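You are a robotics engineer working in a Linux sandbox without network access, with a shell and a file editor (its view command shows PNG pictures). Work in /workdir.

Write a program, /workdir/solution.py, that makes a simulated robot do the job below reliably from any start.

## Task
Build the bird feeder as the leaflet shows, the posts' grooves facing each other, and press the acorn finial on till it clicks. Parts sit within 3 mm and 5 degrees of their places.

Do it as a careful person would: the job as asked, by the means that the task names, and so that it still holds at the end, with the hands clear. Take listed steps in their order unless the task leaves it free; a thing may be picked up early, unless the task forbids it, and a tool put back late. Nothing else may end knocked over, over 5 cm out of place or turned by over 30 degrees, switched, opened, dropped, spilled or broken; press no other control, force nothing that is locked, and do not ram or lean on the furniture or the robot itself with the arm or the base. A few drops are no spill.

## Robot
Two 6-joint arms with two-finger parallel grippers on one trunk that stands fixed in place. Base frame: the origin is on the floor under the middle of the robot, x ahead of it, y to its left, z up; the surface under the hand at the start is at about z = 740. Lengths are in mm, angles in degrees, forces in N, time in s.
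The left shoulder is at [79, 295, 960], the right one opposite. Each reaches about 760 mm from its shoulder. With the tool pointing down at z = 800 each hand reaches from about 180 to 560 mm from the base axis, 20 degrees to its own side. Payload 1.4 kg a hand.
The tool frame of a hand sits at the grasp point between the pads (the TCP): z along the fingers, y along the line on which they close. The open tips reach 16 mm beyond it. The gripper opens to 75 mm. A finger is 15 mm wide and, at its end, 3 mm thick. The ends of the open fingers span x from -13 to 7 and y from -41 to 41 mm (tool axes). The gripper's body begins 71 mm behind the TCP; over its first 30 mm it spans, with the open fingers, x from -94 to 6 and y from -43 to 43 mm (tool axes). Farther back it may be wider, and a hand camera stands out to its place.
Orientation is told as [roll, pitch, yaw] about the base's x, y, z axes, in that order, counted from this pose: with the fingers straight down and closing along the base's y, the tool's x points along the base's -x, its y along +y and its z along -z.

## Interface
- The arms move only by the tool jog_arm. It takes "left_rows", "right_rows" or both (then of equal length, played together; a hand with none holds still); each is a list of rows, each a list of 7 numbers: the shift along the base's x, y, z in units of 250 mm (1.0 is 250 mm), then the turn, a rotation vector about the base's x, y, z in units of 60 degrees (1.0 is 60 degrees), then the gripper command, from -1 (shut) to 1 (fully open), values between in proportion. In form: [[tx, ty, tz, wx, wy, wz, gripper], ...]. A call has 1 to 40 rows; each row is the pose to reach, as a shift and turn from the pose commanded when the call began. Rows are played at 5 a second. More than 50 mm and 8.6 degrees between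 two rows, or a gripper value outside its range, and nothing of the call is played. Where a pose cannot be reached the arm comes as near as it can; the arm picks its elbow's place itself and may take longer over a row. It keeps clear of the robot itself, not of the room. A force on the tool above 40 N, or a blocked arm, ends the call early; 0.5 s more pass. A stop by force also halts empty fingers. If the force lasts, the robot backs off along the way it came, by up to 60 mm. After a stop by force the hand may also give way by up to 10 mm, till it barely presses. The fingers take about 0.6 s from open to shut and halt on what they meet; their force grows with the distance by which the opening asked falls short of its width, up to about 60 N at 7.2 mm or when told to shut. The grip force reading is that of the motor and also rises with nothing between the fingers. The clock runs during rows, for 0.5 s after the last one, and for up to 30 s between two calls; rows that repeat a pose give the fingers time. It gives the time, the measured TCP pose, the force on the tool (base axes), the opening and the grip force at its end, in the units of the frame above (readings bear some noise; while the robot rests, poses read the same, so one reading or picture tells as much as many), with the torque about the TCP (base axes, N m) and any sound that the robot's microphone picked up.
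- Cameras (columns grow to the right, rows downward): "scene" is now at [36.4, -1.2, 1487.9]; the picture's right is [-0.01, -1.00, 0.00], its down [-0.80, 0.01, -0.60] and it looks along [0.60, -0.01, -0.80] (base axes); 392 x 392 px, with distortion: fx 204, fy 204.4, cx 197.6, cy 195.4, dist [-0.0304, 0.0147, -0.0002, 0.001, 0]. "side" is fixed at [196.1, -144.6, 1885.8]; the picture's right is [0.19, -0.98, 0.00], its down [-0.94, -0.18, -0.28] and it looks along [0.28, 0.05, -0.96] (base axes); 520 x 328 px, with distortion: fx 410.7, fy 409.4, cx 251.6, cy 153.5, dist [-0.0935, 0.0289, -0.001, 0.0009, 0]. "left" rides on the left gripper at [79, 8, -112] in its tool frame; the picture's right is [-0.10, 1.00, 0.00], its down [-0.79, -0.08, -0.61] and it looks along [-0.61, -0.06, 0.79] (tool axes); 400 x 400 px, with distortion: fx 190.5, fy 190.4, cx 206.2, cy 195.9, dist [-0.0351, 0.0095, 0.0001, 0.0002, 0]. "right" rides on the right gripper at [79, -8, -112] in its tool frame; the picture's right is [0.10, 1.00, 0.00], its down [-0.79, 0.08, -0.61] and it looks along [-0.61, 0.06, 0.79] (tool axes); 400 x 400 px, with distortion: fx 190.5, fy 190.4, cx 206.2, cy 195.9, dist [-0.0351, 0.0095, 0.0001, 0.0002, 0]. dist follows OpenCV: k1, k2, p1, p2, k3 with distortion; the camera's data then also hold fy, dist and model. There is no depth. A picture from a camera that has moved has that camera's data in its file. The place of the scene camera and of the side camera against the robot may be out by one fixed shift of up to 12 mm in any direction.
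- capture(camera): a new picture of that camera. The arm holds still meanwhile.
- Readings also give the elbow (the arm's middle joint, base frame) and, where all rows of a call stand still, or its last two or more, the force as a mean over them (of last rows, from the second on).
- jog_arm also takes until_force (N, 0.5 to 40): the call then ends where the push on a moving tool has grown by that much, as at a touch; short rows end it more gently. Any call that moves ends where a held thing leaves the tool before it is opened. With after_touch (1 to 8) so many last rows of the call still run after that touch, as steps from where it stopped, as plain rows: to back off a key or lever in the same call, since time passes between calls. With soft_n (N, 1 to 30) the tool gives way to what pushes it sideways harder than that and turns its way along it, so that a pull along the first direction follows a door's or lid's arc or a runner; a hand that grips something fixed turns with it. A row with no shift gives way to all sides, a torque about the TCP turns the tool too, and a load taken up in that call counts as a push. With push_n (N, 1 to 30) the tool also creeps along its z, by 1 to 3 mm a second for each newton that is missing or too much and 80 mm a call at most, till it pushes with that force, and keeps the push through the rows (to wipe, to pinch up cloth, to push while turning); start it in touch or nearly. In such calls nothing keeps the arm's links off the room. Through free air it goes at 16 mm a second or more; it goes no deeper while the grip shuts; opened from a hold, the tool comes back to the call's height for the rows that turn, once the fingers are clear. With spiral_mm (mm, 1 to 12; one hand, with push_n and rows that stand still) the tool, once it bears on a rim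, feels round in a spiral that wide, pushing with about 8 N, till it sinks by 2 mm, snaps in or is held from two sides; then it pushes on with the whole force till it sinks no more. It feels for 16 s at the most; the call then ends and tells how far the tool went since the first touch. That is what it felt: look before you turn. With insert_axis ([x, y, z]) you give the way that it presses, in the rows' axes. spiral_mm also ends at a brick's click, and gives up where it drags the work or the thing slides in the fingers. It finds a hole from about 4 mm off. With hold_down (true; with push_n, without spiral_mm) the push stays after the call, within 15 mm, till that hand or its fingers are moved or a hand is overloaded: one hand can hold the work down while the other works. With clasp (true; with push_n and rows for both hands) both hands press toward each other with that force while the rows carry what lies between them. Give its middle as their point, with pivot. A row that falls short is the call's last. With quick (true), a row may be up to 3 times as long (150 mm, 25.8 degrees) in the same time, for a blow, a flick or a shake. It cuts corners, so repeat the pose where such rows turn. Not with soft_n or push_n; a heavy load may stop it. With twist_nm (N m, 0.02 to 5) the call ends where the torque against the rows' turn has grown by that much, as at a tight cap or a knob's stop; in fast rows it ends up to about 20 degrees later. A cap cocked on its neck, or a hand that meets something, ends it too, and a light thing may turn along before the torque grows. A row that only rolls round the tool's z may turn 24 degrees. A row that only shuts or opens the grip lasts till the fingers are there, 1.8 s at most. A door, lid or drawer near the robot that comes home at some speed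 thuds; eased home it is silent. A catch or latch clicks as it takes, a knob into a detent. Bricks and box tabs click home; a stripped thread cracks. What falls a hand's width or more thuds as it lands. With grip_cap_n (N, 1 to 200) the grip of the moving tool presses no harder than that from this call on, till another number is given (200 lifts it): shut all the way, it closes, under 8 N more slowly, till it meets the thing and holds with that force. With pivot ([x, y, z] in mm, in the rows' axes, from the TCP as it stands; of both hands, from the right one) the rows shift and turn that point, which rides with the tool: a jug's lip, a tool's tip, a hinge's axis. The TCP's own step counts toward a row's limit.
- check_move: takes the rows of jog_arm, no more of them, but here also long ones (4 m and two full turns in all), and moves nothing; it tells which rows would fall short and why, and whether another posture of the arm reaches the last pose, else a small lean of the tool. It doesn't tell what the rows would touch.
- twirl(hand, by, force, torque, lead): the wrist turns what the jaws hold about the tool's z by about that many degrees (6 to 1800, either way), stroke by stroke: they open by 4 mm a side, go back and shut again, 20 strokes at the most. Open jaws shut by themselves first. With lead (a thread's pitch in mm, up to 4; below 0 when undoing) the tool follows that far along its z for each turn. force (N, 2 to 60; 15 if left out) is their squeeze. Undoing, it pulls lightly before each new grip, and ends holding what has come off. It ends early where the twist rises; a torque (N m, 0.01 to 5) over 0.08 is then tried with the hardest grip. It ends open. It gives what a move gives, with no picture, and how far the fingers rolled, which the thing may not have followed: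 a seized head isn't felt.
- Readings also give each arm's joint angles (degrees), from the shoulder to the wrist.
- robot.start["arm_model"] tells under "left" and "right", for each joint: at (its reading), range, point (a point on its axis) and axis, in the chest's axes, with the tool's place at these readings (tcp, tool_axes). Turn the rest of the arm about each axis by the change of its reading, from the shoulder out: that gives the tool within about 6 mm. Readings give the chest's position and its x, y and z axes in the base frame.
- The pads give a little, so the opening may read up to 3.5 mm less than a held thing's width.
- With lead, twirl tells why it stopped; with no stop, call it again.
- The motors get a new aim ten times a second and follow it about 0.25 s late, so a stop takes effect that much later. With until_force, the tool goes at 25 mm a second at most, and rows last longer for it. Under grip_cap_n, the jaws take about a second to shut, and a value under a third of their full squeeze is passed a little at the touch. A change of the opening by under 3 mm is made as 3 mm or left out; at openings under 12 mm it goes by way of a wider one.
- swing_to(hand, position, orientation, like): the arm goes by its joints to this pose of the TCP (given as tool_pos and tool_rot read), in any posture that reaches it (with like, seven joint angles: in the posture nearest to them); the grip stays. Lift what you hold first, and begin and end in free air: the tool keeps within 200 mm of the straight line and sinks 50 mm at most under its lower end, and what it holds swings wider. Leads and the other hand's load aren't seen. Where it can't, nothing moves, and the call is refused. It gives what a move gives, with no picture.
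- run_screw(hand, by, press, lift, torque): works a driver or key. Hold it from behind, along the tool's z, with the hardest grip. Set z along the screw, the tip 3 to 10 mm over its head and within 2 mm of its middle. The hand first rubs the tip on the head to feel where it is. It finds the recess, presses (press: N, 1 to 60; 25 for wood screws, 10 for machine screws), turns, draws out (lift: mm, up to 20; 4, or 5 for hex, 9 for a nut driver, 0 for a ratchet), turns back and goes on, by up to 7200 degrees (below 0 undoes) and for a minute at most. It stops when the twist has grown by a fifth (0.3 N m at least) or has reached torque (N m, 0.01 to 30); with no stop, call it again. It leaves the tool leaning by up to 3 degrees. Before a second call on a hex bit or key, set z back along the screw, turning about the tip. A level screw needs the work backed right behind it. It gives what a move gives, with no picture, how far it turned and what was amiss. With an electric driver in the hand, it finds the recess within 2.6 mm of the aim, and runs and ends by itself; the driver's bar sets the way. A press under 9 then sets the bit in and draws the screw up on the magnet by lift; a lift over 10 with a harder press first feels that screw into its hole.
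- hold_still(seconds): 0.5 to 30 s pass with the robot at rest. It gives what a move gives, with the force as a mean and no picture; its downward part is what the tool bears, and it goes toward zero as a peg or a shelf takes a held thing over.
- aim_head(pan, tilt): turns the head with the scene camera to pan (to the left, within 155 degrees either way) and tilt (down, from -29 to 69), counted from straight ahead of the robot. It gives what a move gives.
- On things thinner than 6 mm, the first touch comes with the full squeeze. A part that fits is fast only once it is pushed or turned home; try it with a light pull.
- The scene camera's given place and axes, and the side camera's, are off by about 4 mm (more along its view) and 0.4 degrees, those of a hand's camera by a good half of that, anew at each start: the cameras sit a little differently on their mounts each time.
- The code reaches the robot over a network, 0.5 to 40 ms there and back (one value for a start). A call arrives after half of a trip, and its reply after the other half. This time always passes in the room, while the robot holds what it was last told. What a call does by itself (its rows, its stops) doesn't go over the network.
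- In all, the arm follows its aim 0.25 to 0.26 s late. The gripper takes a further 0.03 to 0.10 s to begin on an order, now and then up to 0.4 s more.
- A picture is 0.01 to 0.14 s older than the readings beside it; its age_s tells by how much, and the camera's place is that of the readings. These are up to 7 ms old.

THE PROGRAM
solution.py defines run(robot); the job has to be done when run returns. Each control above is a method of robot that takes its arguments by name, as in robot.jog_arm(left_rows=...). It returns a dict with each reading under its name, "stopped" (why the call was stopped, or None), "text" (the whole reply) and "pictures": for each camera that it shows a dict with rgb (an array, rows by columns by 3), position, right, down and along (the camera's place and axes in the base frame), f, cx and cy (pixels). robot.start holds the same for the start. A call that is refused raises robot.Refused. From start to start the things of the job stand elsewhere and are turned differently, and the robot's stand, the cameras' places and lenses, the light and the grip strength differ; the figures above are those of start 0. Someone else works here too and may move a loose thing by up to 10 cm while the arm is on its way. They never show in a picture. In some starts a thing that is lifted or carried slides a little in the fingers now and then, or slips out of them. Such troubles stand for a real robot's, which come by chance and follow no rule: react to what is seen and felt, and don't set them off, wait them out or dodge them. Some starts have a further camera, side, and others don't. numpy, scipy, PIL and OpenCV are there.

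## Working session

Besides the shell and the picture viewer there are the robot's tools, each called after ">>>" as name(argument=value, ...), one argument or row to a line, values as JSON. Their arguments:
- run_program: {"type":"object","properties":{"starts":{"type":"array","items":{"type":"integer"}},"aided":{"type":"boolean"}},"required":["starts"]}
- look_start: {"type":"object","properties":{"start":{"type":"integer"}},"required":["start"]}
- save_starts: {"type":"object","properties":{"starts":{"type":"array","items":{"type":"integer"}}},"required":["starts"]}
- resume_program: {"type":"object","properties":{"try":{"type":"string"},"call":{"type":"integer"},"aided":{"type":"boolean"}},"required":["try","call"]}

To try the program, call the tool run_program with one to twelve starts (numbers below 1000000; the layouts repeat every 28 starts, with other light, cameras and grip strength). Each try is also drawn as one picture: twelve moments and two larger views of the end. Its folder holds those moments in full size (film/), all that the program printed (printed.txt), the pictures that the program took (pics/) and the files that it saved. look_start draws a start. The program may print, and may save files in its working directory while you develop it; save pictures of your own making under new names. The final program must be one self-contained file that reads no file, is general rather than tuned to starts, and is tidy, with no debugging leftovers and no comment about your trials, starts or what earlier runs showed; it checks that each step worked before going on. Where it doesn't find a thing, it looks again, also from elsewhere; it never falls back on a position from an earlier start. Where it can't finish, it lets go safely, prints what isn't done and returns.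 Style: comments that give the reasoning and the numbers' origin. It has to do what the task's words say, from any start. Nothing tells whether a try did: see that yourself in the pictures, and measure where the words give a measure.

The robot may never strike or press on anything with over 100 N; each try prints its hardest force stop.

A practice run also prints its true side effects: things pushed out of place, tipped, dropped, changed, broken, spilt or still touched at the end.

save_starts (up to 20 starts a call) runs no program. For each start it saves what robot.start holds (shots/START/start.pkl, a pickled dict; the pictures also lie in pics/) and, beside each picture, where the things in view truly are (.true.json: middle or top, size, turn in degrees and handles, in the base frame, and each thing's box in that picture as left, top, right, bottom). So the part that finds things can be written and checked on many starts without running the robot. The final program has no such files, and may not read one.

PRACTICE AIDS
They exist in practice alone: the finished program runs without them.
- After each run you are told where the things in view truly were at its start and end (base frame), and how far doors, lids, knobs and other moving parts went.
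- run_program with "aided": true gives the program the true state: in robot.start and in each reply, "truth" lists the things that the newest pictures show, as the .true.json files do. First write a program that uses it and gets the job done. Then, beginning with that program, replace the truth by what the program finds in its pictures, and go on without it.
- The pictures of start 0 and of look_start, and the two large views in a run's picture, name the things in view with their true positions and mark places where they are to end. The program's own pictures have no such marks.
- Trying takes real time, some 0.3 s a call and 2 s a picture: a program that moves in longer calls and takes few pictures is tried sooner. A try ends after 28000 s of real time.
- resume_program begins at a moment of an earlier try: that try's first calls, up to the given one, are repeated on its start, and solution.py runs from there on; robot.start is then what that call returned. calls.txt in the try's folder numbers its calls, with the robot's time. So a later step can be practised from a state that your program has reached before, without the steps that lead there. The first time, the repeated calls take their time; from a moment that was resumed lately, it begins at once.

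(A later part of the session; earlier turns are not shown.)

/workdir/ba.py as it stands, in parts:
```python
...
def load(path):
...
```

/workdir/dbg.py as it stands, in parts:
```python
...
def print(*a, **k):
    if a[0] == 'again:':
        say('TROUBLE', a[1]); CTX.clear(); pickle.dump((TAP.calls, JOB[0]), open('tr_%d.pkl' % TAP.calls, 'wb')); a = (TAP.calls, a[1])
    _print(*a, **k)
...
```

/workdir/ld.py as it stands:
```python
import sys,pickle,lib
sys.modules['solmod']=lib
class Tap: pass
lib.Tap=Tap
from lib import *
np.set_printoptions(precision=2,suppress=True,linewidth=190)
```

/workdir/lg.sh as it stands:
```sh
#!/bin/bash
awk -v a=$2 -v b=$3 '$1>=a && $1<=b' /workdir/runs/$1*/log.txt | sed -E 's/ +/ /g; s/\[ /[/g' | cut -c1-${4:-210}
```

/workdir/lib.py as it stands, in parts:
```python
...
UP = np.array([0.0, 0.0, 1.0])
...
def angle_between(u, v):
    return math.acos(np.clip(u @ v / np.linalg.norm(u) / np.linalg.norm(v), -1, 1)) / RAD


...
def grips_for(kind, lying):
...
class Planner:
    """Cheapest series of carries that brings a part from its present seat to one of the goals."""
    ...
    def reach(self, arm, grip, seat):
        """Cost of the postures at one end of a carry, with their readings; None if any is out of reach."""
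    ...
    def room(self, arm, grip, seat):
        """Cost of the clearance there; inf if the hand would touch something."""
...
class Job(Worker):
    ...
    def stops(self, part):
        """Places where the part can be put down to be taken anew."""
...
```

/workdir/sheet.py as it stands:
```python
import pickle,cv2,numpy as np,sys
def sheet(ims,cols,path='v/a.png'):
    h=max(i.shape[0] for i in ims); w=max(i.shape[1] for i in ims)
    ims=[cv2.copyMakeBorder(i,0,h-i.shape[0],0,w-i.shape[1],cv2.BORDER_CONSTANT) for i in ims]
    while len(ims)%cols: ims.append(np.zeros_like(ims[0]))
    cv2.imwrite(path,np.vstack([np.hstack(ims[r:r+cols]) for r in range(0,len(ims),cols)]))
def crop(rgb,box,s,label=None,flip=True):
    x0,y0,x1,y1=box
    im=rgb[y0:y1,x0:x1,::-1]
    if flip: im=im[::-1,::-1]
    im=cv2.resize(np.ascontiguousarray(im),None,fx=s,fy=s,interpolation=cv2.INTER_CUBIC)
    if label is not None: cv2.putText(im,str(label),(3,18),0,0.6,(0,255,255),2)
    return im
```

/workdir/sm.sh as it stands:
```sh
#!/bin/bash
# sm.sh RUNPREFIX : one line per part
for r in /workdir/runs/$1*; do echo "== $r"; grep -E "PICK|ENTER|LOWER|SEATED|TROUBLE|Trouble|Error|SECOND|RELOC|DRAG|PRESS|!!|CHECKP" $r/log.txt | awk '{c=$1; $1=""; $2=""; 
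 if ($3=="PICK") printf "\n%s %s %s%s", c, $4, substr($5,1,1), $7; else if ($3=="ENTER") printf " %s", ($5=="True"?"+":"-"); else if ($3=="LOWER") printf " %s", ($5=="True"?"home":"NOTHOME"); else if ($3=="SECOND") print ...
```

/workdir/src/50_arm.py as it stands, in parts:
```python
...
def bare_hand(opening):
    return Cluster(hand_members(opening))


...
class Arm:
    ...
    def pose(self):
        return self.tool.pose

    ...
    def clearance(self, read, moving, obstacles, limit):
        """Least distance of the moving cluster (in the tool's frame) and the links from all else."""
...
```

>>> run_program(
  starts=[0,3,4,15,22,27],
)

```text
start 0: the program ran to its end; ended at 84 s after 44 calls; force stops 0; side effects: none; picture: runs/019_start0/film.png
truly, at the start (base frame, mm): feeder base middle [483.0, -33.0, 758.0], turned -1.0 degrees; seed cone middle [563.0, -239.0, 758.0], turned -150.0 degrees; grooved post middle [652.0, 326.0, 813.0], turned -88.0 degrees; grooved post middle [654.0, 266.0, 813.0], turned -88.0 degrees; grooved post middle [656.0, 206.0, 813.0], turned -88.0 degrees; grooved post middle [658.0, 146.0, 813.0], turned -88.0 degrees; port wall middle [366.0, 320.0, 797.0], turned 5.0 degrees; window pane middle [377.0, 200.0, 797.0], turned 5.0 degrees; port wall middle [372.0, 260.0, 797.0], turned 5.0 degrees; window pane middle [383.0, 141.0, 797.0], turned 5.0 degrees; top frame middle [487.0, -485.0, 746.0], turned -113.0 degrees; feeder roof middle [709.0, -407.0, 787.0], turned 60.0 degrees; round cupola roof middle [420.0, -267.0, 749.0], turned -95.0 degrees; acorn finial middle [623.0, -171.0, 752.0], turned -22.0 degrees; panel rack middle [374.0, 230.0, 754.0], turned -85.0 degrees; post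 rack middle [655.0, 236.0, 753.0], turned -88.0 degrees
truly, at the end (base frame, mm): feeder base middle [451.0, -33.0, 758.0], turned -21.0 degrees; seed cone middle [451.0, -33.0, 782.0], turned -131.0 degrees; grooved post middle [652.0, 326.0, 813.0], turned -88.0 degrees; grooved post middle [654.0, 266.0, 813.0], turned -88.0 degrees; grooved post middle [656.0, 206.0, 813.0], turned -88.0 degrees; grooved post middle [658.0, 146.0, 813.0], turned -88.0 degrees; port wall middle [366.0, 320.0, 797.0], turned 5.0 degrees; window pane middle [377.0, 200.0, 797.0], turned 5.0 degrees; port wall middle [372.0, 260.0, 797.0], turned 5.0 degrees; window pane middle [383.0, 141.0, 797.0], turned 5.0 degrees; top frame middle [487.0, -485.0, 746.0], turned -113.0 degrees; feeder roof middle [709.0, -407.0, 787.0], turned 60.0 degrees; round cupola roof middle [420.0, -267.0, 749.0], turned -95.0 degrees; acorn finial middle [623.0, -171.0, 752.0], turned -22.0 degrees; leaflet middle [848.0, -55.0, 873.0], turned -88.0 degrees; post rack middle [655.0, 236.0, 753.0], turned -88.0 degrees
44 no hand can bring the frame to its place
44 no hand can bring the frame to its place
44 no hand can bring the frame to its place
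44 no hand can bring the frame to its place
44 no hand can bring the frame to its place
44 no hand can bring the frame to its place
44 no hand can bring the frame to its place
  File "solution.py", line 2090, in persist
    raise trouble
  File "solution.py", line 2086, in persist
    return step(*arguments)
  File "solution.py", line 2149, in fetch
    self.bring(part, stops)
    ~~~~~~~~~~^^^^^^^^^^^^^
  File "solution.py", line 2117, in bring
    raise Trouble(f"no hand can bring the {part.kind} to its place")
solmod.Trouble: no hand can bring the frame to its place

calls 44 pics 15 sim 84 real 87 cpu 12

start 3: the program ran to its end; ended at 99 s after 50 calls; force stops 0; side effects: none; picture: runs/019_start3/film.png
truly, at the start (base frame, mm): feeder base middle [519.0, -35.0, 758.0], turned 179.0 degrees; seed cone middle [340.0, -59.0, 758.0], turned 132.0 degrees; grooved post middle [627.0, 308.0, 813.0], turned -111.0 degrees; grooved post middle [606.0, 252.0, 813.0], turned -111.0 degrees; grooved post middle [584.0, 197.0, 813.0], turned -111.0 degrees; grooved post middle [562.0, 141.0, 813.0], turned -111.0 degrees; port wall middle [447.0, 315.0, 797.0], turned -5.0 degrees; window pane middle [437.0, 195.0, 797.0], turned -5.0 degrees; port wall middle [442.0, 255.0, 797.0], turned -5.0 degrees; window pane middle [432.0, 136.0, 797.0], turned -5.0 degrees; top frame middle [345.0, -335.0, 746.0], turned 95.0 degrees; feeder roof middle [542.0, -489.0, 787.0], turned -9.0 degrees; round cupola roof middle [531.0, -223.0, 749.0], turned -140.0 degrees; acorn finial middle [469.0, -356.0, 752.0], turned -177.0 degrees; panel rack middle [440.0, 225.0, 754.0], turned -95.0 degrees
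truly, at the end (base frame, mm): feeder base middle [487.0, -36.0, 758.0], turned 159.0 degrees; seed cone middle [487.0, -36.0, 782.0], turned 127.0 degrees; grooved post middle [627.0, 308.0, 813.0], turned -111.0 degrees; grooved post middle [606.0, 252.0, 813.0], turned -111.0 degrees; grooved post middle [584.0, 197.0, 813.0], turned -111.0 degrees; grooved post middle [562.0, 141.0, 813.0], turned -111.0 degrees; port wall middle [447.0, 315.0, 797.0], turned -5.0 degrees; window pane middle [437.0, 195.0, 797.0], turned -5.0 degrees; port wall middle [442.0, 255.0, 797.0], turned -5.0 degrees; window pane middle [432.0, 136.0, 797.0], turned -5.0 degrees; top frame middle [345.0, -335.0, 746.0], turned 95.0 degrees; feeder roof middle [542.0, -489.0, 787.0], turned -9.0 degrees; round cupola roof middle [531.0, -223.0, 749.0], turned -140.0 degrees; acorn finial middle [469.0, -356.0, 752.0], turned -177.0 degrees; leaflet middle [800.0, -135.0, 873.0], turned -88.0 degrees; panel rack middle [440.0, 225.0, 754.0], turned -95.0 degrees
17 the cone is not where it was
50 no hand can bring the frame to its place
50 no hand can bring the frame to its place
50 no hand can bring the frame to its place
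50 no hand can bring the frame to its place
50 no hand can bring the frame to its place
50 no hand can bring the frame to its place
50 no hand can bring the frame to its place
  File "solution.py", line 2090, in persist
    raise trouble
  File "solution.py", line 2086, in persist
    return step(*arguments)
  File "solution.py", line 2149, in fetch
    self.bring(part, stops)
    ~~~~~~~~~~^^^^^^^^^^^^^
  File "solution.py", line 2117, in bring
    raise Trouble(f"no hand can bring the {part.kind} to its place")
solmod.Trouble: no hand can bring the frame to its place

calls 50 pics 18 sim 99 real 103 cpu 15

start 4: the program ran to its end; ended at 283 s after 132 calls; force stops 0; side effects: feeder post2 is still touched; picture: runs/019_start4/film.png
truly, at the start (base frame, mm): feeder base middle [446.0, -40.0, 758.0], turned -1.0 degrees; seed cone middle [628.0, -173.0, 758.0], turned -121.0 degrees; grooved post middle [606.0, 275.0, 813.0], turned -78.0 degrees; grooved post middle [619.0, 217.0, 813.0], turned -78.0 degrees; grooved post middle [631.0, 158.0, 813.0], turned -78.0 degrees; grooved post middle [643.0, 99.0, 813.0], turned -78.0 degrees; port wall middle [375.0, 327.0, 797.0], turned -10.0 degrees; window pane middle [355.0, 208.0, 797.0], turned -10.0 degrees; port wall middle [365.0, 267.0, 797.0], turned -10.0 degrees; window pane middle [345.0, 149.0, 797.0], turned -10.0 degrees; top frame middle [459.0, -355.0, 746.0], turned -112.0 degrees; feeder roof middle [717.0, -363.0, 787.0], turned -126.0 degrees; round cupola roof middle [361.0, -196.0, 749.0], turned -124.0 degrees; acorn finial middle [592.0, -41.0, 752.0], turned -1.0 degrees; panel rack middle [360.0, 238.0, 754.0], turned -100.0 degrees
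truly, at the end (base frame, mm): feeder base middle [446.0, -40.0, 758.0], turned -1.0 degrees; seed cone middle [446.0, -40.0, 782.0], turned -103.0 degrees; grooved post middle [495.0, -91.0, 811.0], turned 89.0 degrees; grooved post middle [497.0, 9.0, 811.0], turned 179.0 degrees; grooved post middle [35.0, 354.0, 1310.0], turned 114.0 degrees; grooved post middle [643.0, 99.0, 813.0], turned -78.0 degrees; port wall middle [375.0, 327.0, 797.0], turned -10.0 degrees; window pane middle [355.0, 208.0, 797.0], turned -10.0 degrees; port wall middle [365.0, 267.0, 797.0], turned -10.0 degrees; window pane middle [345.0, 149.0, 797.0], turned -10.0 degrees; top frame middle [459.0, -355.0, 746.0], turned -112.0 degrees; feeder roof middle [717.0, -363.0, 787.0], turned -126.0 degrees; round cupola roof middle [361.0, -196.0, 749.0], turned -124.0 degrees; acorn finial middle [555.0, -201.0, 752.0], turned -77.0 degrees; panel rack middle [360.0, 238.0, 754.0], turned -100.0 degrees; post rack middle [624.0, 187.0, 753.0], turned -78.0 degrees
122 the base is not where it was
129 no free path for the left arm
129 no free path for the left arm
129 no free path for the left arm
129 no free path for the left arm
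130 no free path for the left arm
132 no free path for the left arm
 File "solution.py", line 1930, in seat
    arm.travel(read)
    ~~~~~~~~~~^^^^^^
  File "solution.py", line 2201, in g
    r = f(*a, **k)
  File "solution.py", line 1149, in travel
    for corner in self.route(goal):
                  ~~~~~~~~~~^^^^^^
  File "solution.py", line 1077, in route
    raise Trouble(f"no free path for the {self.name} arm")
solmod.Trouble: no free path for the left arm

calls 132 pics 40 sim 283 real 348 cpu 45

start 15: the program ran to its end; ended at 286 s after 157 calls; force stops 0; side effects: none; picture: runs/019_start15/film.png
truly, at the start (base frame, mm): feeder base middle [598.0, 14.0, 758.0], turned 129.0 degrees; seed cone middle [378.0, 50.0, 758.0], turned 154.0 degrees; grooved post middle [527.0, 373.0, 813.0], turned -83.0 degrees; grooved post middle [535.0, 314.0, 813.0], turned -83.0 degrees; grooved post middle [542.0, 254.0, 813.0], turned -83.0 degrees; grooved post middle [549.0, 194.0, 813.0], turned -83.0 degrees; port wall middle [422.0, 431.0, 797.0], turned -4.0 degrees; window pane middle [414.0, 311.0, 797.0], turned -4.0 degrees; port wall middle [418.0, 371.0, 797.0], turned -4.0 degrees; window pane middle [410.0, 251.0, 797.0], turned -4.0 degrees; top frame middle [423.0, -381.0, 746.0], turned 92.0 degrees; feeder roof middle [595.0, -370.0, 787.0], turned 177.0 degrees; round cupola roof middle [514.0, -198.0, 749.0], turned -165.0 degrees; acorn finial middle [596.0, -243.0, 752.0], turned 108.0 degrees; panel rack middle [416.0, 341.0, 754.0], turned -94.0 degrees
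truly, at the end (base frame, mm): feeder base middle [597.0, 15.0, 758.0], turned 129.0 degrees; seed cone middle [596.0, 15.0, 782.0], turned 123.0 degrees; grooved post middle [527.0, 22.0, 811.0], turned -51.0 degrees; grooved post middle [604.0, 86.0, 811.0], turned -141.0 degrees; grooved post middle [590.0, -55.0, 811.0], turned 38.0 degrees; grooved post middle [667.0, 8.0, 811.0], turned 130.0 degrees; port wall middle [422.0, 431.0, 797.0], turned -4.0 degrees; window pane middle [414.0, 311.0, 797.0], turned -4.0 degrees; port wall middle [418.0, 371.0, 797.0], turned -4.0 degrees; window pane middle [410.0, 251.0, 797.0], turned -4.0 degrees; top frame middle [423.0, -381.0, 746.0], turned 92.0 degrees; feeder roof middle [595.0, -370.0, 787.0], turned 177.0 degrees; round cupola roof middle [514.0, -198.0, 749.0], turned -165.0 degrees; acorn finial middle [596.0, -243.0, 752.0], turned 108.0 degrees; post rack middle [536.0, 284.0, 753.0], turned -84.0 degrees; leaflet middle [859.0, -59.0, 873.0], turned -95.0 degrees
157 no hand can bring the wall to its place
157 no hand can bring the wall to its place
157 no hand can bring the wall to its place
157 no hand can bring the wall to its place
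157 no hand can bring the wall to its place
157 no hand can bring the wall to its place
157 no hand can bring the wall to its place
    ~~~~~~~~~~~~^^^^^^^^^^^^^^^^^^^^^^^^^
  File "solution.py", line 2201, in g
    r = f(*a, **k)
  File "solution.py", line 2090, in persist
    raise trouble
  File "solution.py", line 2086, in persist
    return step(*arguments)
  File "solution.py", line 2117, in bring
    raise Trouble(f"no hand can bring the {part.kind} to its place")
solmod.Trouble: no hand can bring the wall to its place

calls 157 pics 43 sim 286 real 392 cpu 38

start 22: the program ran to its end; ended at 525 s after 287 calls; force stops 0; side effects: none; picture: runs/019_start22/film.png
truly, at the start (base frame, mm): feeder base middle [559.0, -67.0, 758.0], turned -94.0 degrees; seed cone middle [367.0, -186.0, 758.0], turned 100.0 degrees; grooved post middle [566.0, 259.0, 813.0], turned -93.0 degrees; grooved post middle [563.0, 199.0, 813.0], turned -93.0 degrees; grooved post middle [560.0, 139.0, 813.0], turned -93.0 degrees; grooved post middle [557.0, 79.0, 813.0], turned -93.0 degrees; port wall middle [413.0, 341.0, 797.0], turned -3.0 degrees; window pane middle [407.0, 222.0, 797.0], turned -3.0 degrees; port wall middle [410.0, 282.0, 797.0], turned -3.0 degrees; window pane middle [404.0, 162.0, 797.0], turned -3.0 degrees; top frame middle [420.0, -390.0, 746.0], turned -75.0 degrees; feeder roof middle [637.0, -499.0, 787.0], turned 140.0 degrees; round cupola roof middle [457.0, -235.0, 749.0], turned 14.0 degrees; acorn finial middle [391.0, -117.0, 752.0], turned -50.0 degrees; panel rack middle [409.0, 252.0, 754.0], turned -93.0 degrees; post rack middle [561.0, 169.0, 753.0], turned -93.0 degrees
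truly, at the end (base frame, mm): feeder base middle [542.0, -64.0, 758.0], turned -113.0 degrees; seed cone middle [542.0, -64.0, 782.0], turned 96.0 degrees; grooved post middle [515.0, 1.0, 811.0], turned -113.0 degrees; grooved post middle [476.0, -91.0, 811.0], turned -23.0 degrees; grooved post middle [569.0, -130.0, 811.0], turned 67.0 degrees; grooved post middle [608.0, -38.0, 811.0], turned 158.0 degrees; port wall middle [413.0, 341.0, 797.0], turned -3.0 degrees; window pane middle [407.0, 222.0, 797.0], turned -3.0 degrees; port wall middle [614.0, 130.0, 758.0], turned -3.0 degrees; window pane middle [404.0, 162.0, 797.0], turned -3.0 degrees; top frame middle [420.0, -390.0, 746.0], turned -75.0 degrees; feeder roof middle [637.0, -499.0, 787.0], turned 140.0 degrees; round cupola roof middle [457.0, -235.0, 749.0], turned 14.0 degrees; acorn finial middle [391.0, -117.0, 752.0], turned -50.0 degrees; leaflet middle [824.0, 9.0, 873.0], turned -94.0 degrees; post rack middle [561.0, 169.0, 753.0], turned -93.0 degrees
72 the post is not where it was
73 lost
226 the base is not where it was
267 the wall is not where it was
268 lost
276 the wall is not where it was
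277 lost
286 the wall is not where it was
287 lost
  self.persist(self.bring, part, goals)
    ~~~~~~~~~~~~^^^^^^^^^^^^^^^^^^^^^^^^^
  File "solution.py", line 2201, in g
    r = f(*a, **k)
  File "solution.py", line 2090, in persist
    raise trouble
  File "solution.py", line 2085, in persist
    self.recover(trouble.thing)
    ~~~~~~~~~~~~^^^^^^^^^^^^^^^
  File "solution.py", line 2101, in recover
    raise Trouble("lost")
solmod.Trouble: lost

calls 287 pics 70 sim 525 real 679 cpu 46

start 27: the program ran to its end; ended at 341 s after 180 calls; force stops 0; side effects: none; picture: runs/019_start27/film.png
truly, at the start (base frame, mm): feeder base middle [490.0, -89.0, 758.0], turned -78.0 degrees; seed cone middle [396.0, -335.0, 758.0], turned -178.0 degrees; grooved post middle [712.0, 188.0, 813.0], turned -106.0 degrees; grooved post middle [696.0, 130.0, 813.0], turned -106.0 degrees; grooved post middle [680.0, 72.0, 813.0], turned -106.0 degrees; grooved post middle [663.0, 14.0, 813.0], turned -106.0 degrees; port wall middle [445.0, 266.0, 797.0], turned 24.0 degrees; window pane middle [495.0, 157.0, 797.0], turned 24.0 degrees; port wall middle [470.0, 211.0, 797.0], turned 24.0 degrees; window pane middle [519.0, 102.0, 797.0], turned 24.0 degrees; top frame middle [423.0, -468.0, 746.0], turned 110.0 degrees; feeder roof middle [632.0, -377.0, 787.0], turned -63.0 degrees; round cupola roof middle [439.0, -252.0, 749.0], turned -172.0 degrees; acorn finial middle [717.0, -121.0, 752.0], turned -93.0 degrees; panel rack middle [482.0, 184.0, 754.0], turned -66.0 degrees
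truly, at the end (base frame, mm): feeder base middle [490.0, -89.0, 758.0], turned -78.0 degrees; seed cone middle [490.0, -89.0, 782.0], turned -153.0 degrees; grooved post middle [430.0, -50.0, 811.0], turned -78.0 degrees; grooved post middle [451.0, -148.0, 811.0], turned 12.0 degrees; grooved post middle [528.0, -30.0, 811.0], turned -168.0 degrees; grooved post middle [549.0, -128.0, 811.0], turned 101.0 degrees; port wall middle [445.0, 266.0, 797.0], turned 24.0 degrees; window pane middle [495.0, 157.0, 797.0], turned 24.0 degrees; port wall middle [470.0, 211.0, 797.0], turned 24.0 degrees; window pane middle [519.0, 102.0, 797.0], turned 24.0 degrees; top frame middle [423.0, -468.0, 746.0], turned 110.0 degrees; feeder roof middle [632.0, -377.0, 787.0], turned -63.0 degrees; round cupola roof middle [439.0, -252.0, 749.0], turned -172.0 degrees; acorn finial middle [717.0, -121.0, 752.0], turned -93.0 degrees; panel rack middle [482.0, 184.0, 754.0], turned -66.0 degrees; post rack middle [688.0, 101.0, 753.0], turned -106.0 degrees
171 the wall is not where it was
172 lost
174 the wall is not where it was
175 lost
177 the wall is not where it was
178 lost
180 the wall is not where it was
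eturn step(*arguments)
  File "solution.py", line 2113, in bring
    self.pick(arm, part, grip)
    ~~~~~~~~~^^^^^^^^^^^^^^^^^
  File "solution.py", line 2201, in g
    r = f(*a, **k)
  File "solution.py", line 1889, in pick
    self.grasp(arm, part, grip)
    ~~~~~~~~~~^^^^^^^^^^^^^^^^^
  File "solution.py", line 1874, in grasp
    raise Missing(part)
solmod.Missing: the wall is not where it was

calls 180 pics 51 sim 341 real 405 cpu 31
```

```bash
cd /workdir && ./sm.sh 019
```

```text
== /workdir/runs/019_start0
 ck12
12 cone r20 + home [ 0.3 -0.1 0.1] [-0.1 -0. -0. ] ck31
    31  DRAG right [481.9 -24.9 740. ] -2 -> [443.9 -24.9 740. ] -22
    42  DRAGGED [448.8 -24.2 740. ] -21
    44  TROUBLE no hand can bring the frame to its place
    44  TROUBLE no hand can bring the frame to its place
    44  TROUBLE no hand can bring the frame to its place
    44  TROUBLE no hand can bring the frame to its place
    44  TROUBLE no hand can bring the frame to its place
    44  TROUBLE no hand can bring the frame to its place
    44  TROUBLE no hand can bring the frame to its place
    raise  hand can bring the {part.kind} to its place")
    solmod.Trouble:  hand can bring the frame to its place
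== /workdir/runs/019_start15
 ck12
12 cone r40 + home [ 0.3 -0.2 -0. ] [ 0. 0.2 -0. ] ck32
34 post l25 + home [-0.1 0. -0. ] [-0. -0.3 -0.4]
56 post l55 - + home [-0.1 -0.1 0.1] [ 0.2 -0.3 -0.1] ck78
78 post l5 + home [-0.1 0.3 0. ] [-0.2 -0.7 0.6]
97 post l45 + home [ 0.4 -0. 0. ] [-0.1 -0.1 -0.1] ck116
116 post l35 - + home [-0.1 0.2 0. ] [-0.5 -0.2 -0.2] ck138
138 post l45 + home [0.1 0.3 0.1] [-0.7 0.2 -0.1] ck157
    157  TROUBLE no hand can bring the wall to its place
    157  TROUBLE no hand can bring the wall to its place
    157  TROUBLE no hand can bring the wall to its place
    157  TROUBLE no hand can bring the wall to its place
    157  TROUBLE no hand can bring the wall to its place
    157  TROUBLE no hand can bring the wall to its place
    157  TROUBLE no hand can bring the wall to its place
    raise  hand can bring the {part.kind} to its place")
    solmod.Trouble:  hand can bring the wall to its place
== /workdir/runs/019_start22
 ck12
12 cone r20 + home [-0.1 -0.1 0. ] [ 0.1 -0.1 0. ] ck31
    31  DRAG right [566.7 -67.6 739.9] -4 -> [548.7 -67.6 739.9] -24
    42  DRAGGED [551.3 -65.8 740. ] -23
44 post l25 + home [ 0. 0. -0.] [ 0.1 -0. -0.1]
69 post r30
    72  TROUBLE the post is not where it was
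    73  TROUBLE lost
73 post r35 + home [ 0. -0.2 -0. ] [0.2 0. 0.2] ck96
96 post l25 + home [-0.2 0. 0. ] [-0.1 -0.2 -0.2]
126 post r50 + home [ 0. 0.3 -0. ] [-0.1 0.4 0.1] ck148
148 post l30 + home [0. 0. 0.] [-0. 0.1 -0.1] ck175
175 post l25 + home [-0.1 -0. 0. ] [-0.2 -0.1 -0.4] ck194
194 wall l45 2nd + NOTHOME
    226  TROUBLE the base is not where it was
    228  RELOCATE base
233 wall r50 2nd + NOTHOME
    267  TROUBLE the wall is not where it was
    268  TROUBLE lost
268 wall r50
    276  TROUBLE the wall is not where it was
    277  TROUBLE lost
277 wall r45
    286  TROUBLE the wall is not where it was
    287  TROUBLE lost
    raise 
    solmod.Trouble: 
== /workdir/runs/019_start27
 ck12
12 cone r10 - + home [ 0.3 -0.5 0.1] [-0. 0. 0.] ck37
39 post l50 + home [-0.2 0. 0. ] [ 0.2 -0. -0.4]
61 post r15 + home [-0.2 -0. 0. ] [ 0.1 -0.1 0.1] ck84
84 post l45 + home [-0.4 1. 0.5] [0.8 0.3 1.1] ck107
107 post l45 + home [-0. 0.1 0.1] [-0.3 -0.1 0. ]
126 post r0 + home [ 0. -0. -0.] [-0.1 -0. 0.4] ck148
148 post l45 + home [-0.2 0. 0. ] [-0.4 0. 0.4] ck169
169 wall l55
    171  TROUBLE the wall is not where it was
    172  TROUBLE lost
172 wall l55
    174  TROUBLE the wall is not where it was
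    175  TROUBLE lost
175 wall l55
    177  TROUBLE the wall is not where it was
    178  TROUBLE lost
178 wall l55
    180  TROUBLE the wall is not where it was
== /workdir/runs/019_start3
 ck12
12 cone r20
    17  TROUBLE the cone is not where it was
    18  RELOCATE cone
22 cone r20 + home [-0.1 0.1 0. ] [ 0. -0.2 0. ] ck38
    38  DRAG right [516.4 -21.4 739.9] -1 -> [478.4 -21.4 739.9] -21
    48  DRAGGED [484.9 -21.9 740. ] -20
    50  TROUBLE no hand can bring the frame to its place
    50  TROUBLE no hand can bring the frame to its place
    50  TROUBLE no hand can bring the frame to its place
    50  TROUBLE no hand can bring the frame to its place
    50  TROUBLE no hand can bring the frame to its place
    50  TROUBLE no hand can bring the frame to its place
    50  TROUBLE no hand can bring the frame to its place
    raise  hand can bring the {part.kind} to its place")
    solmod.Trouble:  hand can bring the frame to its place
== /workdir/runs/019_start4
 ck12
12 cone r30 + home [-0.1 -0.1 -0.1] [ 0. -0. -0.] ck31
33 acorn r58 home [ 0.9 -1.5 0. ] [-0. -0. 0.2]
48 post l25 + home [-0. 0. 0.] [-0.3 -0.2 -0.5]
70 post r20 + home [ 0.1 0.1 -0. ] [-0. -0. -0.] ck92
92 post l30 + home [-0.2 0. 0. ] [-0.3 -0.3 0.2] ck113
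113 post l60
    122  TROUBLE the base is not where it was
    123  RELOCATE base
    128  !! None ["left hand out of reach, approached as far as the arm can: row 20 (row 20: the arm would meet the robot's body; short by 13.0 mm and 3.0 degrees)"]
    129  !! None ['left hand out of reach, approached as far as the arm can: row 1 (row 1: joint 4 at its end (1 is at the shoulder); short by 19.0 mm and 5.0 degrees)']
    129  TROUBLE no free path for the left arm
    129  TROUBLE no free path for the left arm
    129  TROUBLE no free path for the left arm
    129  TROUBLE no free path for the left arm
    130  !! None ['left hand out of reach, approached as far as the arm can: row 1 (row 1: joint 4 at its end (1 is at the shoulder); short by 27.0 mm and 8.0 degrees)']
    130  TROUBLE no free path for the left arm
    131  !! None ['left hand out of reach, approached as far as the arm can: row 1 (row 1: joint 4 at its end (1 is at the shoulder); short by 30.0 mm and 8.0 degrees)']
    132  !! None ['left hand out of reach, approached as far as the arm can: row 1 (row 1: joint 4 at its end (1 is at the shoulder); short by 30.0 mm and 8.0 degrees)']
    132  TROUBLE no free path for the left arm
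    raise  free path for the {self.name} arm")
    solmod.Trouble:  free path for the left arm
```

```bash
cd /workdir && cat > t1.py <<'E'
from ld import *
import glob
calls,w=pickle.load(open('runs/019_start0/tr_44.pkl','rb'))
sc=w.scene
for k in ('frame','base','cone','cupola','roof','post','wall'): print(k,len(grips_for(k,False)))
p=Planner(sc,sc.frame)
print(sc.frame.pose)
for arm in sc.arms:
    for g in grips_for('frame',False):
        r=p.reach(arm,g,p.origin)
        if r: 
            hand=bare_hand(round(g.opening))
            print(arm.name, round(angle_between(g.pose[:3,2],-UP)), round(r[0],2), p.room(arm,g,p.origin), round(arm.clearance(r[1][0],hand,p.obstacles,5.0),2))
print(len(w.stops(sc.frame)))
E
python3 t1.py | head -60; ./lg.sh 019_start27 169 180; ./lg.sh 019_start22 194 267
```

```text
frame 160
base 160
cone 126
cupola 118
roof 112
post 108
wall 118
[[   0.92    0.39    0.    482.87]
 [  -0.39    0.92    0.   -475.96]
 [  -0.     -0.      1.    739.95]
 [   0.      0.      0.      1.  ]]
right 0 0.8 0.0 2.43
right 5 0.42 0.0 2.43
right 10 0.33 0.0 2.43
right 15 0.3 0.0 2.43
right 20 0.31 0.0 2.43
right 25 0.35 0.0 2.43
right 30 0.42 0.0 2.42
right 35 0.53 0.0 2.42
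right 40 0.66 0.0 2.42
right 45 0.8 0.0 2.42
right 50 0.97 0.09982891241341774 2.42
right 55 1.15 inf 2.42
right 60 1.34 inf -11.78
right 65 1.68 inf -26.36
right 70 2.42 inf -40.71
right 0 0.79 0.0 2.45
right 5 0.42 0.0 2.45
right 10 0.33 0.0 2.45
right 15 0.3 0.0 2.45
right 20 0.31 0.0 2.45
right 25 0.35 0.0 2.45
right 30 0.42 0.0 2.45
right 35 0.53 0.0 2.45
right 40 0.66 0.0 2.44
right 45 0.81 0.0 2.44
right 50 0.97 0.09897983672348254 2.44
right 55 1.15 inf 2.44
right 60 1.34 inf -11.76
right 65 1.68 inf -26.33
right 70 2.42 inf -40.69
right 20 0.54 0.0 3.13
right 15 0.44 0.0 2.97
right 10 0.37 0.0 2.8
right 5 0.33 0.0 2.62
right 0 0.32 0.0 2.45
right 5 0.36 0.0 2.45
right 10 0.42 0.0 2.45
right 15 0.52 0.0 2.45
right 20 0.65 0.0 2.45
right 25 0.82 0.0 2.45
right 30 1.03 0.0 2.45
right 35 1.31 0.0 2.45
right 40 1.69 0.0 2.45
right 45 2.32 0.0 2.45
right 5 1.43 0.0 2.6
right 0 1.12 0.0 2.43
right 5 1.08 0.0 2.43
right 10 1.15 0.0 2.43
right 15 1.35 0.0 2.43
 169 321.2 confirm base True 3123/0.84/0.88/12 
 169 321.2 pic 46 base:1264/0.81/9 post :206/0.94/0 panel:425/0.96/1 roof:449/0.91/1 post:603/0.87/1 post:524/0.78/0 rel [0. 0. 0.] [0. 0. 0.] F [1. -1.4 0.1] gap 42.2
 169 321.2 confirm post True 410/0.92/0.98/1 rel [-0.2 0. 0. ] [-0.4 0. 0.4] F [1. -1.4 0.1] gap 42.2 doubt [0.3, 0.2, 0.1, 0.1, 0.3, 0.5]
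 169 321.2 SEATED rel [-0.2 0. 0. ] [-0.4 0. 0.4] F [1. -1.4 0.1] gap 42.2
 169 321.2 CHECKPOINT 05
 169 321.2 PICK wall left tilt 55 [517.9 114.7 797.1]
 170 327.7 travel l [495.3 105.9 864.8] q [-38.4 31.2 103.1 9.6 46.6 43. ] err [-0. 0.4 -0.4 -0.2 -0.1 -0.3] droop [0. 0. -0. 0. 0. 0.]
 171 327.7 confirm panel rack True 1348/0.47/0.52/7 
 171 327.7 pic 47 panel:297/1.00/4 post :479/0.94/2 base:186/0.87/0 post:598/0.68/1 pane:332/0.68/3 
 171 327.7 confirm wall False 363/0.46/0.69/3 
 171 327.7 TROUBLE the wall is not where it was
 172 329.8 line l miss [1.4 -0.7 0.5] 
 172 329.8 TROUBLE lost
 172 329.8 PICK wall left tilt 55 [517.8 114.6 797.1]
 173 331.9 travel l [494.3 106.4 860.6] q [-38.4 31.8 103.1 9.6 46.6 42.8] err [0. 0.1 -0.3 -0.5 0.3 -0.3] droop [0. 0. -0. 0. 0. 0.]
 174 331.9 confirm panel rack True 1592/0.78/0.44/2 
 174 331.9 pic 48 panel:339/1.00/1 post :468/0.94/1 base:185/0.79/0 post:514/0.72/2 pane:418/0.84/3 
 174 331.9 confirm wall False 354/0.40/0.70/3 
 174 331.9 TROUBLE the wall is not where it was
 175 333.9 line l miss [0.3 -0.1 0.1] 
 175 333.9 TROUBLE lost
 175 333.9 PICK wall left tilt 55 [517.8 114.6 797. ]
 176 336.6 travel l [495.6 106.2 859.7] q [-38.4 32.2 102.8 9.5 46.9 42.8] err [0. -0.3 0. -0.4 -0.1 -0.3] droop [0. 0. -0. 0. 0. 0.]
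 177 336.6 confirm panel rack True 1507/0.41/0.57/1 
 177 336.6 pic 49 panel:337/1.00/2 post :473/0.93/1 base:186/0.69/0 post:498/0.72/0 pane:345/0.77/3 
 177 336.6 confirm wall False 355/0.47/0.67/2 
 177 336.6 TROUBLE the wall is not where it was
 178 338.6 line l miss [-0.5 -0.5 0.2] 
 178 338.6 TROUBLE lost
 178 338.6 PICK wall left tilt 55 [517.8 114.6 797. ]
 179 341.2 travel l [496.1 105.9 863. ] q [-38.3 31.7 102.9 9.5 46.8 42.6] err [0. 0.1 -0. -0.3 0. -0.1] droop [0. 0. -0. 0. 0. 0.]
 180 341.2 confirm panel rack True 1361/0.37/0.57/4 
 180 341.2 pic 50 panel:310/0.99/3 post :477/0.95/1 base:186/0.74/0 post:576/0.78/0 pane:323/0.75/2 
 180 341.2 confirm wall False 356/0.45/0.68/3 
 180 341.2 TROUBLE the wall is not where it was
 194 344.3 confirm base True 2705/0.87/0.91/4 
 194 344.3 pic 49 base:1054/0.85/3 post :487/1.00/2 roof:477/0.80/7 frame:158/0.87/0 post:517/0.91/1 post:204/0.93/2 cupol:203/0.98/2 acorn:154/0.90/4 post:288/0.74/0 rel [0. 0. 0.] [0. 0. 0.] F [0.7 -0.6 0.2] 
 194 344.3 confirm post True 352/0.83/0.98/1 rel [-0.1 -0. 0. ] [-0.2 -0.1 -0.4] F [0.7 -0.6 0.2] gap 42.1 doubt [0.3, 0.2, 0.1, 0.1, 0.2, 0.5]
 194 344.3 SEATED rel [-0.1 -0. 0. ] [-0.2 -0.1 -0.4] F [0.7 -0.6 0.2] gap 42.1
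 194 344.3 CHECKPOINT 05
 194 344.3 PICK wall left tilt 45 [419. 280. 797.1]
 195 355.2 travel l [382.3 281.6 867. ] q [-2.8 -12.2 152.7 -7.2 -0.9 1. ] err [-0.2 -0.8 0.2 -0.2 0.3 0.1] droop [0. -0. -0. 0.1 0. 0. ]
 196 355.2 confirm panel rack True 2076/0.89/0.93/11 
 196 355.2 pic 50 panel:734/0.97/10 post :190/1.00/3 base:193/0.79/2 wall:329/0.95/1 pane:325/0.79/0 pane:364/0.77/0 post:207/0.80/2 post:232/0.94/1 post:367/0.88/1 
 196 355.2 confirm wall True 300/0.86/0.95/0 
 197 356.8 line l miss [0.1 1.1 3.1] 
 198 357.7 line l miss [0.6 1.8 0.4] 
 199 357.7 confirm panel rack True 2144/0.88/0.92/3 
 199 357.7 pic 51 panel:560/0.99/3 post :196/1.00/1 wall:395/0.95/1 pane:387/0.80/0 pane:441/0.75/0 post:182/0.86/2 post:196/0.90/0 post:311/0.89/1 
 199 357.7 confirm wall True 341/0.90/0.91/0 
 200 359.1 line l miss [0.7 -0.4 3.2] 
 201 360.0 line l miss [-0.7 0.7 -0.9] 
 202 361.5 grip 0 gap 2.9 
 203 363.4 line l miss [-0.2 -0.3 -1.4] 
 203 363.4 SEAT wall [532.1 -112.8 764. ]
 204 368.9 travel l [529.9 -112.6 977.6] q [-45.1 54.7 32.7 46.4 14.6 16.7] err [0.1 0.2 -0.7 0.7 -0.1 -0.1] droop [0. -0. -0. 0.1 0. 0. ]
 205 368.9 confirm base True 1766/0.85/0.98/2 
 205 368.9 pic 52 base:585/0.71/1 roof:594/0.84/10 frame:158/0.98/0 post:526/0.95/10 post:651/0.94/1 rel [1.2 -1.2 122.8] [0.2 -0.3 -0.3] F [-1.8 2.2 -1.2] gap 2.9
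 205 368.9 confirm wall True 476/0.88/0.98/4 rel [2.9 -1.2 123.7] [0.2 -0.7 -0.3] F [-1.8 2.2 -1.2] gap 2.9 doubt [0.3, 0.2, 0.3, 0.2, 0.3, 0.1]
 205 368.9 SECOND LOOK
 206 375.1 travel r [473.4 -208.7 935.1] q [-7.4 12.4 129. -16.2 64.8 28.8] err [0.1 -0.2 0.6 -1. 0.2 -0.2] droop [0. -0.1 -0.3 -0.4 0. 0. ]
 207 375.1 confirm base True 2478/0.67/0.96/4 
 207 375.1 pic 53 base:292/0.76/4 panel:232/0.95/3 post:570/0.59/1 post:535/0.66/0 post:367/0.87/1 post:523/0.58/1 pane:231/0.68/0 rel [3.2 -1.4 124. ] [0.1 -0.8 -0.3] F [-1.5 2.6 -1.3] gap 2.9
 207 375.1 SHIFTED wall
 207 375.1 confirm wall True 314/0.75/0.53/0 rel [2.2 -1.5 122.8] [0.1 -0.3 -0.3] F [-1.5 2.6 -1.3] gap 2.9 doubt [0.3, 0.6, 0.2, 0.4, 0.3, 0.4]
 208 376.4 line l miss [0.7 -0.4 8.9] rel [-2.2 0.5 105. ] [0.2 0.9 0.1] F [2.3 -0.9 -0.7] gap 2.9 
 209 377.3 line l miss [-0.8 0.7 -4.5] rel [2. -0.4 118.5] [-0.1 -0.6 -0.2] F [1.9 -1.6 0.4] gap 2.9 
 210 378.2 line l miss [0.6 -0.5 7. ] rel [-1.7 0.8 106.9] [0.3 0.6 -0.1] F [1.2 -0.3 1. ] gap 2.9 
 211 379.2 line l miss [0.2 0.6 -1.3] rel [0.2 -1. 115.3] [-0.3 -0.1 0. ] F [0.7 -1.5 -0.1] gap 2.9 
 212 379.2 confirm base True 2017/0.81/0.98/4 
 212 379.2 pic 54 base:662/0.61/2 roof:438/0.85/5 frame:171/0.96/2 post:452/0.90/15 post:709/0.95/11 rel [0.1 -2.1 114.2] [-0.2 -0.1 -0.2] F [0.7 -1.5 -0.1] gap 2.9
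 212 379.2 confirm wall True 480/0.91/0.94/1 rel [0. -2. 114.4] [-0. 0. -0.1] F [0.7 -1.5 -0.1] gap 2.9 doubt [0.3, 0.2, 0.2, 0.1, 0.3, 0.1]
 212 379.2 touch
 213 380.8 line l miss [-0.8 -0.5 -0.6] rel [2. -0.8 111.7] [-8. -7.9 0. ] F [1.7 -1.9 -0.3] gap 2.9 
 214 382.1 stroke False corner [5.4 -2.8 2.3] rel [5. -2.3 108.8] [-8.2 -8.5 0. ] F [0.7 0. 0.6] gap 2.9
 215 383.4 stroke False corner [4.7 -2.5 -0.7] rel [4.2 -2. 105.9] [-8.2 -8.5 0. ] F [1.3 -1.5 -0.1] gap 2.9
 216 386.1 stroke True corner [2.1 4.2 -9.6] rel [1.7 4.2 96. ] [0.5 -7.7 -0. ] F [-1.4 1.7 -0.6] gap 2.9
 217 388.4 stroke False corner [1.3 -3.2 0.4] rel [1.4 -2.9 97.7] [-0.2 -3.7 -0.4] F [-1.6 0.4 1.3] gap 2.9
 218 390.8 stroke True corner [-5.9 0.5 -12.5] rel [-5.9 0.2 86.1] [0.2 -2. 0.4] F [-2.2 1.4 0. ] gap 2.9
 218 390.8 ENTER wall True [0. 0.]
 219 394.7 stroke True corner [-3.5 -1.9 -88.1] rel [-3.5 -1.9 11.9] [-0.3 -0. -0.7] F [-3. 1.3 5.1] gap 2.9
 220 396.4 stroke True corner [-3.8 -1.7 -88.5] rel [-3.8 -1.7 11.5] [-0.2 -0.1 -0.4] F [-0.5 0.6 4.5] gap 2.9
 221 398.1 stroke True corner [-3.9 -1.5 -89.7] rel [-3.9 -1.5 10.3] [0. 0.2 -0.4] F [-2.9 1.7 4.9] gap 2.9
 222 399.8 stroke True corner [-3.6 -1.4 -90.6] rel [-3.6 -1.4 9.4] [0.2 0.4 -0.4] F [-2.3 0.1 8.1] gap 2.9
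 223 401.6 stroke True corner [-3.7 -1.9 -90.6] rel [-3.7 -1.9 9.4] [0. 0.2 -0.6] F [-2.1 -0.2 6. ] gap 2.9
 223 401.6 LOWER wall False
 224 403.1 grip 22.0 gap 22.0 rel [-0.2 0.2 0. ] [0. 0. 0.4] F [0.1 -0.7 0.5] gap 22.0
 225 404.6 line l miss [0.5 -1.4 2.2] rel [-0.2 0.2 0. ] [0. 0. 0.4] F [1.3 -0.6 -0.2] gap 22.0 
 226 404.6 confirm base False 1317/0.28/0.53/5 
 226 404.6 TROUBLE the base is not where it was
 227 406.5 line l miss [-0.4 0.7 -1.4] 
 228 407.8 line r miss [-1.5 0.2 -2. ] 
 228 407.8 RELOCATE base
 229 414.4 travel l [222.3 501.8 1012. ] q [54.4 7.1 90.2 82.6 0.1 0.4] err [0.1 -0.3 0.3 0. -0.1 0.1] droop [0. -0. -0.2 0. 0. 0. ]
 230 420.4 travel r [213.6 -513.4 1007.8] q [-54.5 7.3 90.4 82.1 -0. -0.3] err [-0. -0.5 0.1 0.6 0. -0.2] droop [0. -0.1 -0.2 -0.3 0. 0. ]
 231 420.4 pic 56 panel:204/0.90/1 post :180/0.98/1 roof:241/0.80/1 frame:261/0.85/1 
 231 420.4 find base True 0.87 [550.4 -66.9 758. ] -23
 232 426.5 travel r [519.6 -187.2 839.6] q [-1.6 41.4 92.2 31.7 60.8 70. ] err [-0. 0.5 -0.8 0.5 0.4 0.2] droop [0. -0.1 -0.3 -0.3 0. 0. ]
 233 426.5 pic 57 acorn:185/0.93/3 
 233 426.5 find base True 0.50 [551.3 -66.7 758. ] -23
 233 426.5 PICK wall right tilt 50 [531.8 -112.7 813. ]
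 235 437.3 travel r [514.4 -103.3 881.8] q [32.8 30.9 96.8 19.1 -37.3 -46.8] err [0.1 -0.3 0.6 -0.2 -0.2 0. ] droop [0. -0.1 -0.2 -0.2 0. 0. ]
 236 437.3 confirm base True 3311/0.70/0.91/0 
 236 437.3 pic 58 base:867/0.71/1 roof:558/0.83/0 post:799/0.83/1 cupol:176/0.96/1 post:704/0.77/0 cone:193/0.74/1 
 236 437.3 confirm wall None 0/0.00/0.00/0 
 237 439.1 line r miss [-2.1 -0.6 -2.1] 
 238 440.0 line r miss [-1.1 -0.6 -1.5] 
 239 440.0 confirm base True 3214/0.67/0.89/1 
 239 440.0 pic 59 base:911/0.64/0 roof:503/0.81/2 post:793/0.88/2 cone:177/0.74/1 post:545/0.82/1 
 239 440.0 confirm wall None 0/0.00/0.00/0 
 240 441.6 line r miss [-2.3 1.5 -1.4] 
 241 442.5 line r miss [-1.6 1.4 0.2] 
 242 444.0 grip 0 gap 3.2 
 243 447.9 line r miss [-1. -1.2 0.6] 
 243 447.9 SEAT wall [597.6 -86.8 764. ]
 244 453.4 travel r [605. -72.1 971.5] q [14.7 51.2 41.7 51.3 39.1 36.2] err [0. -0.9 0.7 -0.3 0.1 0.2] droop [0. -0. -0.1 0. 0. 0. ]
 245 453.4 confirm base True 1345/0.91/0.91/7 
 245 453.4 pic 60 post :241/0.94/3 panel:266/0.74/0 base:417/0.89/3 post:194/0.98/1 post:716/0.90/4 pane:195/0.65/0 wall:154/0.60/1 rel [-0.9 -1.1 118.1] [0.5 0.8 -0.3] F [2.1 -1.1 0.2] gap 3.2
 245 453.4 confirm wall True 573/0.81/0.73/1 rel [-0.7 -0.7 118. ] [0.6 0.6 -0.8] F [2.1 -1.1 0.2] gap 3.2 doubt [0.5, 1.2, 0.3, 0.5, 0.3, 0.2]
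 245 453.4 SECOND LOOK
 246 458.9 travel l [474.6 6.5 970.2] q [-34.8 11. 113.4 -7.1 -5.4 -1.9] err [-0.1 0.1 -0.3 -0.2 0.2 -0. ] droop [0. -0. -0.1 0. 0. 0. ]
 247 458.9 confirm base True 2431/0.83/0.98/2 
 247 458.9 pic 61 base:479/0.82/4 roof:392/0.85/3 frame:488/0.96/1 post:309/0.82/0 post:538/0.93/1 cupol:208/0.98/8 post:323/0.76/1 post:559/0.77/0 rel [-0.7 -0.4 118.3] [0.6 0.6 -0.8] F [2.3 0.4 -0.2] gap 3.2
 247 458.9 SHIFTED wall
 247 458.9 confirm wall True 265/0.58/0.87/2 rel [-3.8 -0.7 122.3] [0.5 0.6 -0.7] F [2.3 0.4 -0.2] gap 3.2 doubt [0.5, 0.6, 0.4, 0.5, 0.4, 0.4]
 248 460.4 line r miss [-0.8 -0.8 1.1] rel [1. -0.5 112.9] [-0. -0. -0.] F [4.5 0.4 0.6] gap 3.2 
 249 460.4 confirm base True 1422/0.91/0.90/0 
 249 460.4 pic 62 post :242/0.98/0 panel:241/0.82/0 base:420/0.88/1 post:205/0.98/0 post:758/0.91/2 pane:196/0.67/0 wall:152/0.67/0 rel [1.3 -0.6 112.8] [0. -0. 0.] F [4.5 0.4 0.6] gap 3.2
 249 460.4 SHIFTED wall
 249 460.4 confirm wall True 599/0.81/0.80/1 rel [6.5 -0.4 114.1] [0.2 -2.5 -0.1] F [4.5 0.4 0.6] gap 3.2 doubt [1.2, 3.6, 3.6, 2.4, 0.8, 0.2]
 249 460.4 touch
 250 462.0 line r miss [-1.5 0.7 -2.4] rel [1.3 -0.7 113.5] [7.6 -7.8 -0.2] F [-2.2 -0.3 -0.5] gap 3.2 
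 251 462.9 line r miss [-0.5 0.8 3.1] rel [0.6 0.6 108.1] [7.9 -7.7 -0.2] F [0.8 0.5 0.4] gap 3.2 
 252 464.2 stroke True corner [0.4 2.1 -3.5] rel [0. 1.6 102.3] [8.2 -7.5 -0.2] F [1.7 0.1 -0.4] gap 3.2
 253 466.9 stroke True corner [2.8 -4.8 -7.4] rel [2.3 -4.9 98.9] [-0.8 -8.6 -0.1] F [2.3 -0.2 1.8] gap 3.2
 254 469.2 stroke True corner [0. -3.1 -3.8] rel [0.1 -3.1 93.6] [-0.9 -3.5 -0. ] F [-2.1 -0.4 1.1] gap 3.2
 254 469.2 ENTER wall True [0. 0.]
 255 473.4 stroke True corner [37.1 -27. -25.6] rel [37.1 -27. 74.4] [-7.5 -8.6 1.2] F [-3.6 -1.1 15.4] gap 3.2
 256 475.3 stroke True corner [37.7 -31.1 -26. ] rel [37.7 -31.1 74. ] [-8.2 -8.5 1. ] F [-3.2 1.6 14.6] gap 3.2
 257 477.2 stroke True corner [39.2 -33.7 -26.8] rel [39.2 -33.7 73.2] [-8.4 -8.4 1.3] F [-2.6 -0.2 15.4] gap 3.2
 258 479.1 stroke True corner [40.7 -35.2 -26.3] rel [40.7 -35.2 73.7] [-9.3 -8.5 1.3] F [-1.6 1. 13.9] gap 3.2
 259 481.0 stroke True corner [42.2 -37.6 -26.2] rel [42.2 -37.6 73.8] [-10.1 -9.1 1.3] F [0.5 1.7 13.8] gap 3.2
 259 481.0 LOWER wall False
 260 483.0 grip 22.0 gap 22.0 rel [0.4 0.5 0. ] [-0. -0. 0.2] F [-0.2 0.5 0.1] gap 22.0
 261 484.5 line r miss [0.7 1.9 7.3] rel [0.4 0.5 0. ] [-0. -0. 0.2] F [2.4 -0.5 0. ] gap 22.0 
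 262 484.5 confirm base True 2373/0.73/0.89/0 
 262 484.5 pic 63 base:415/0.94/1 roof:389/0.79/1 frame:504/0.96/1 post:322/0.79/2 post:549/0.94/2 cupol:205/1.00/1 post:322/0.82/1 rel [0.4 0.5 0. ] [-0. -0. 0.2] F [2.4 -0.5 0. ] gap 22.0
 262 484.5 confirm wall False 155/0.46/0.19/5 rel [0.4 0.5 0. ] [-0. -0. 0.2] F [2.4 -0.5 0. ] gap 22.0 doubt [0.5, 0.8, 0.1, 0.6, 1.4, 0.5]
 263 490.3 travel l [218.9 500. 1014.2] q [54.6 6.5 90.4 83. 0.1 0.3] err [-0.1 0.4 0.1 -0.3 -0.1 0.2] droop [0. -0. -0.1 0. 0. 0. ]
 264 492.7 travel r [537.8 -125.6 947. ] q [17.8 35.6 67.1 49.8 12.8 16.7] err [0. -0.3 0. -0.2 0.1 -0.3] droop [0. -0. 0.5 -0.3 0. 0. ]
 265 492.7 confirm base True 3118/0.65/0.89/0 
 265 492.7 pic 64 base:966/0.63/1 post :230/0.80/2 panel:264/0.97/0 post:529/0.91/4 post:437/0.86/1 post:288/0.58/0 rel [0.4 0.5 0. ] [-0. -0. 0.2] F [0.1 1.1 0.4] gap 22.0
 265 492.7 confirm wall False 83/0.48/0.32/5 rel [0.4 0.5 0. ] [-0. -0. 0.2] F [0.1 1.1 0.4] gap 22.0 doubt [0.5, 0.8, 0.1, 0.6, 1.4, 0.5]
 266 497.3 travel r [562.1 -229.2 858. ] q [-9.9 56.5 67.5 55.8 76.7 86.4] err [0.1 -0.2 0.3 -1.2 0.6 -0.9] droop [0. -0. 0.4 -0.8 0. -0.3]
 267 497.3 confirm base True 2455/0.65/0.81/4 
 267 497.3 pic 65 base:838/0.77/6 post:464/0.89/1 post:417/0.62/1 rel [0.4 0.5 0. ] [-0. -0. 0.2] F [-0.1 0.5 0.8] gap 22.0
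 267 497.3 confirm wall None 0/0.00/0.00/0 rel [0.4 0.5 0. ] [-0. -0. 0.2] F [-0.1 0.5 0.8] gap 22.0 doubt [0.5, 0.8, 0.1, 0.6, 1.4, 0.5]
 267 497.3 TROUBLE the wall is not where it was
```

```bash
cd /workdir && python3 show.py 019_start22 52-55 58 60-63 -b 20,20,380,380 -s 1.5 && cp v/a.png v/b.png && python3 show.py 019_start27 47-49 -b 20,20,380,380 -s 1.6
```

```text
(no output)
```

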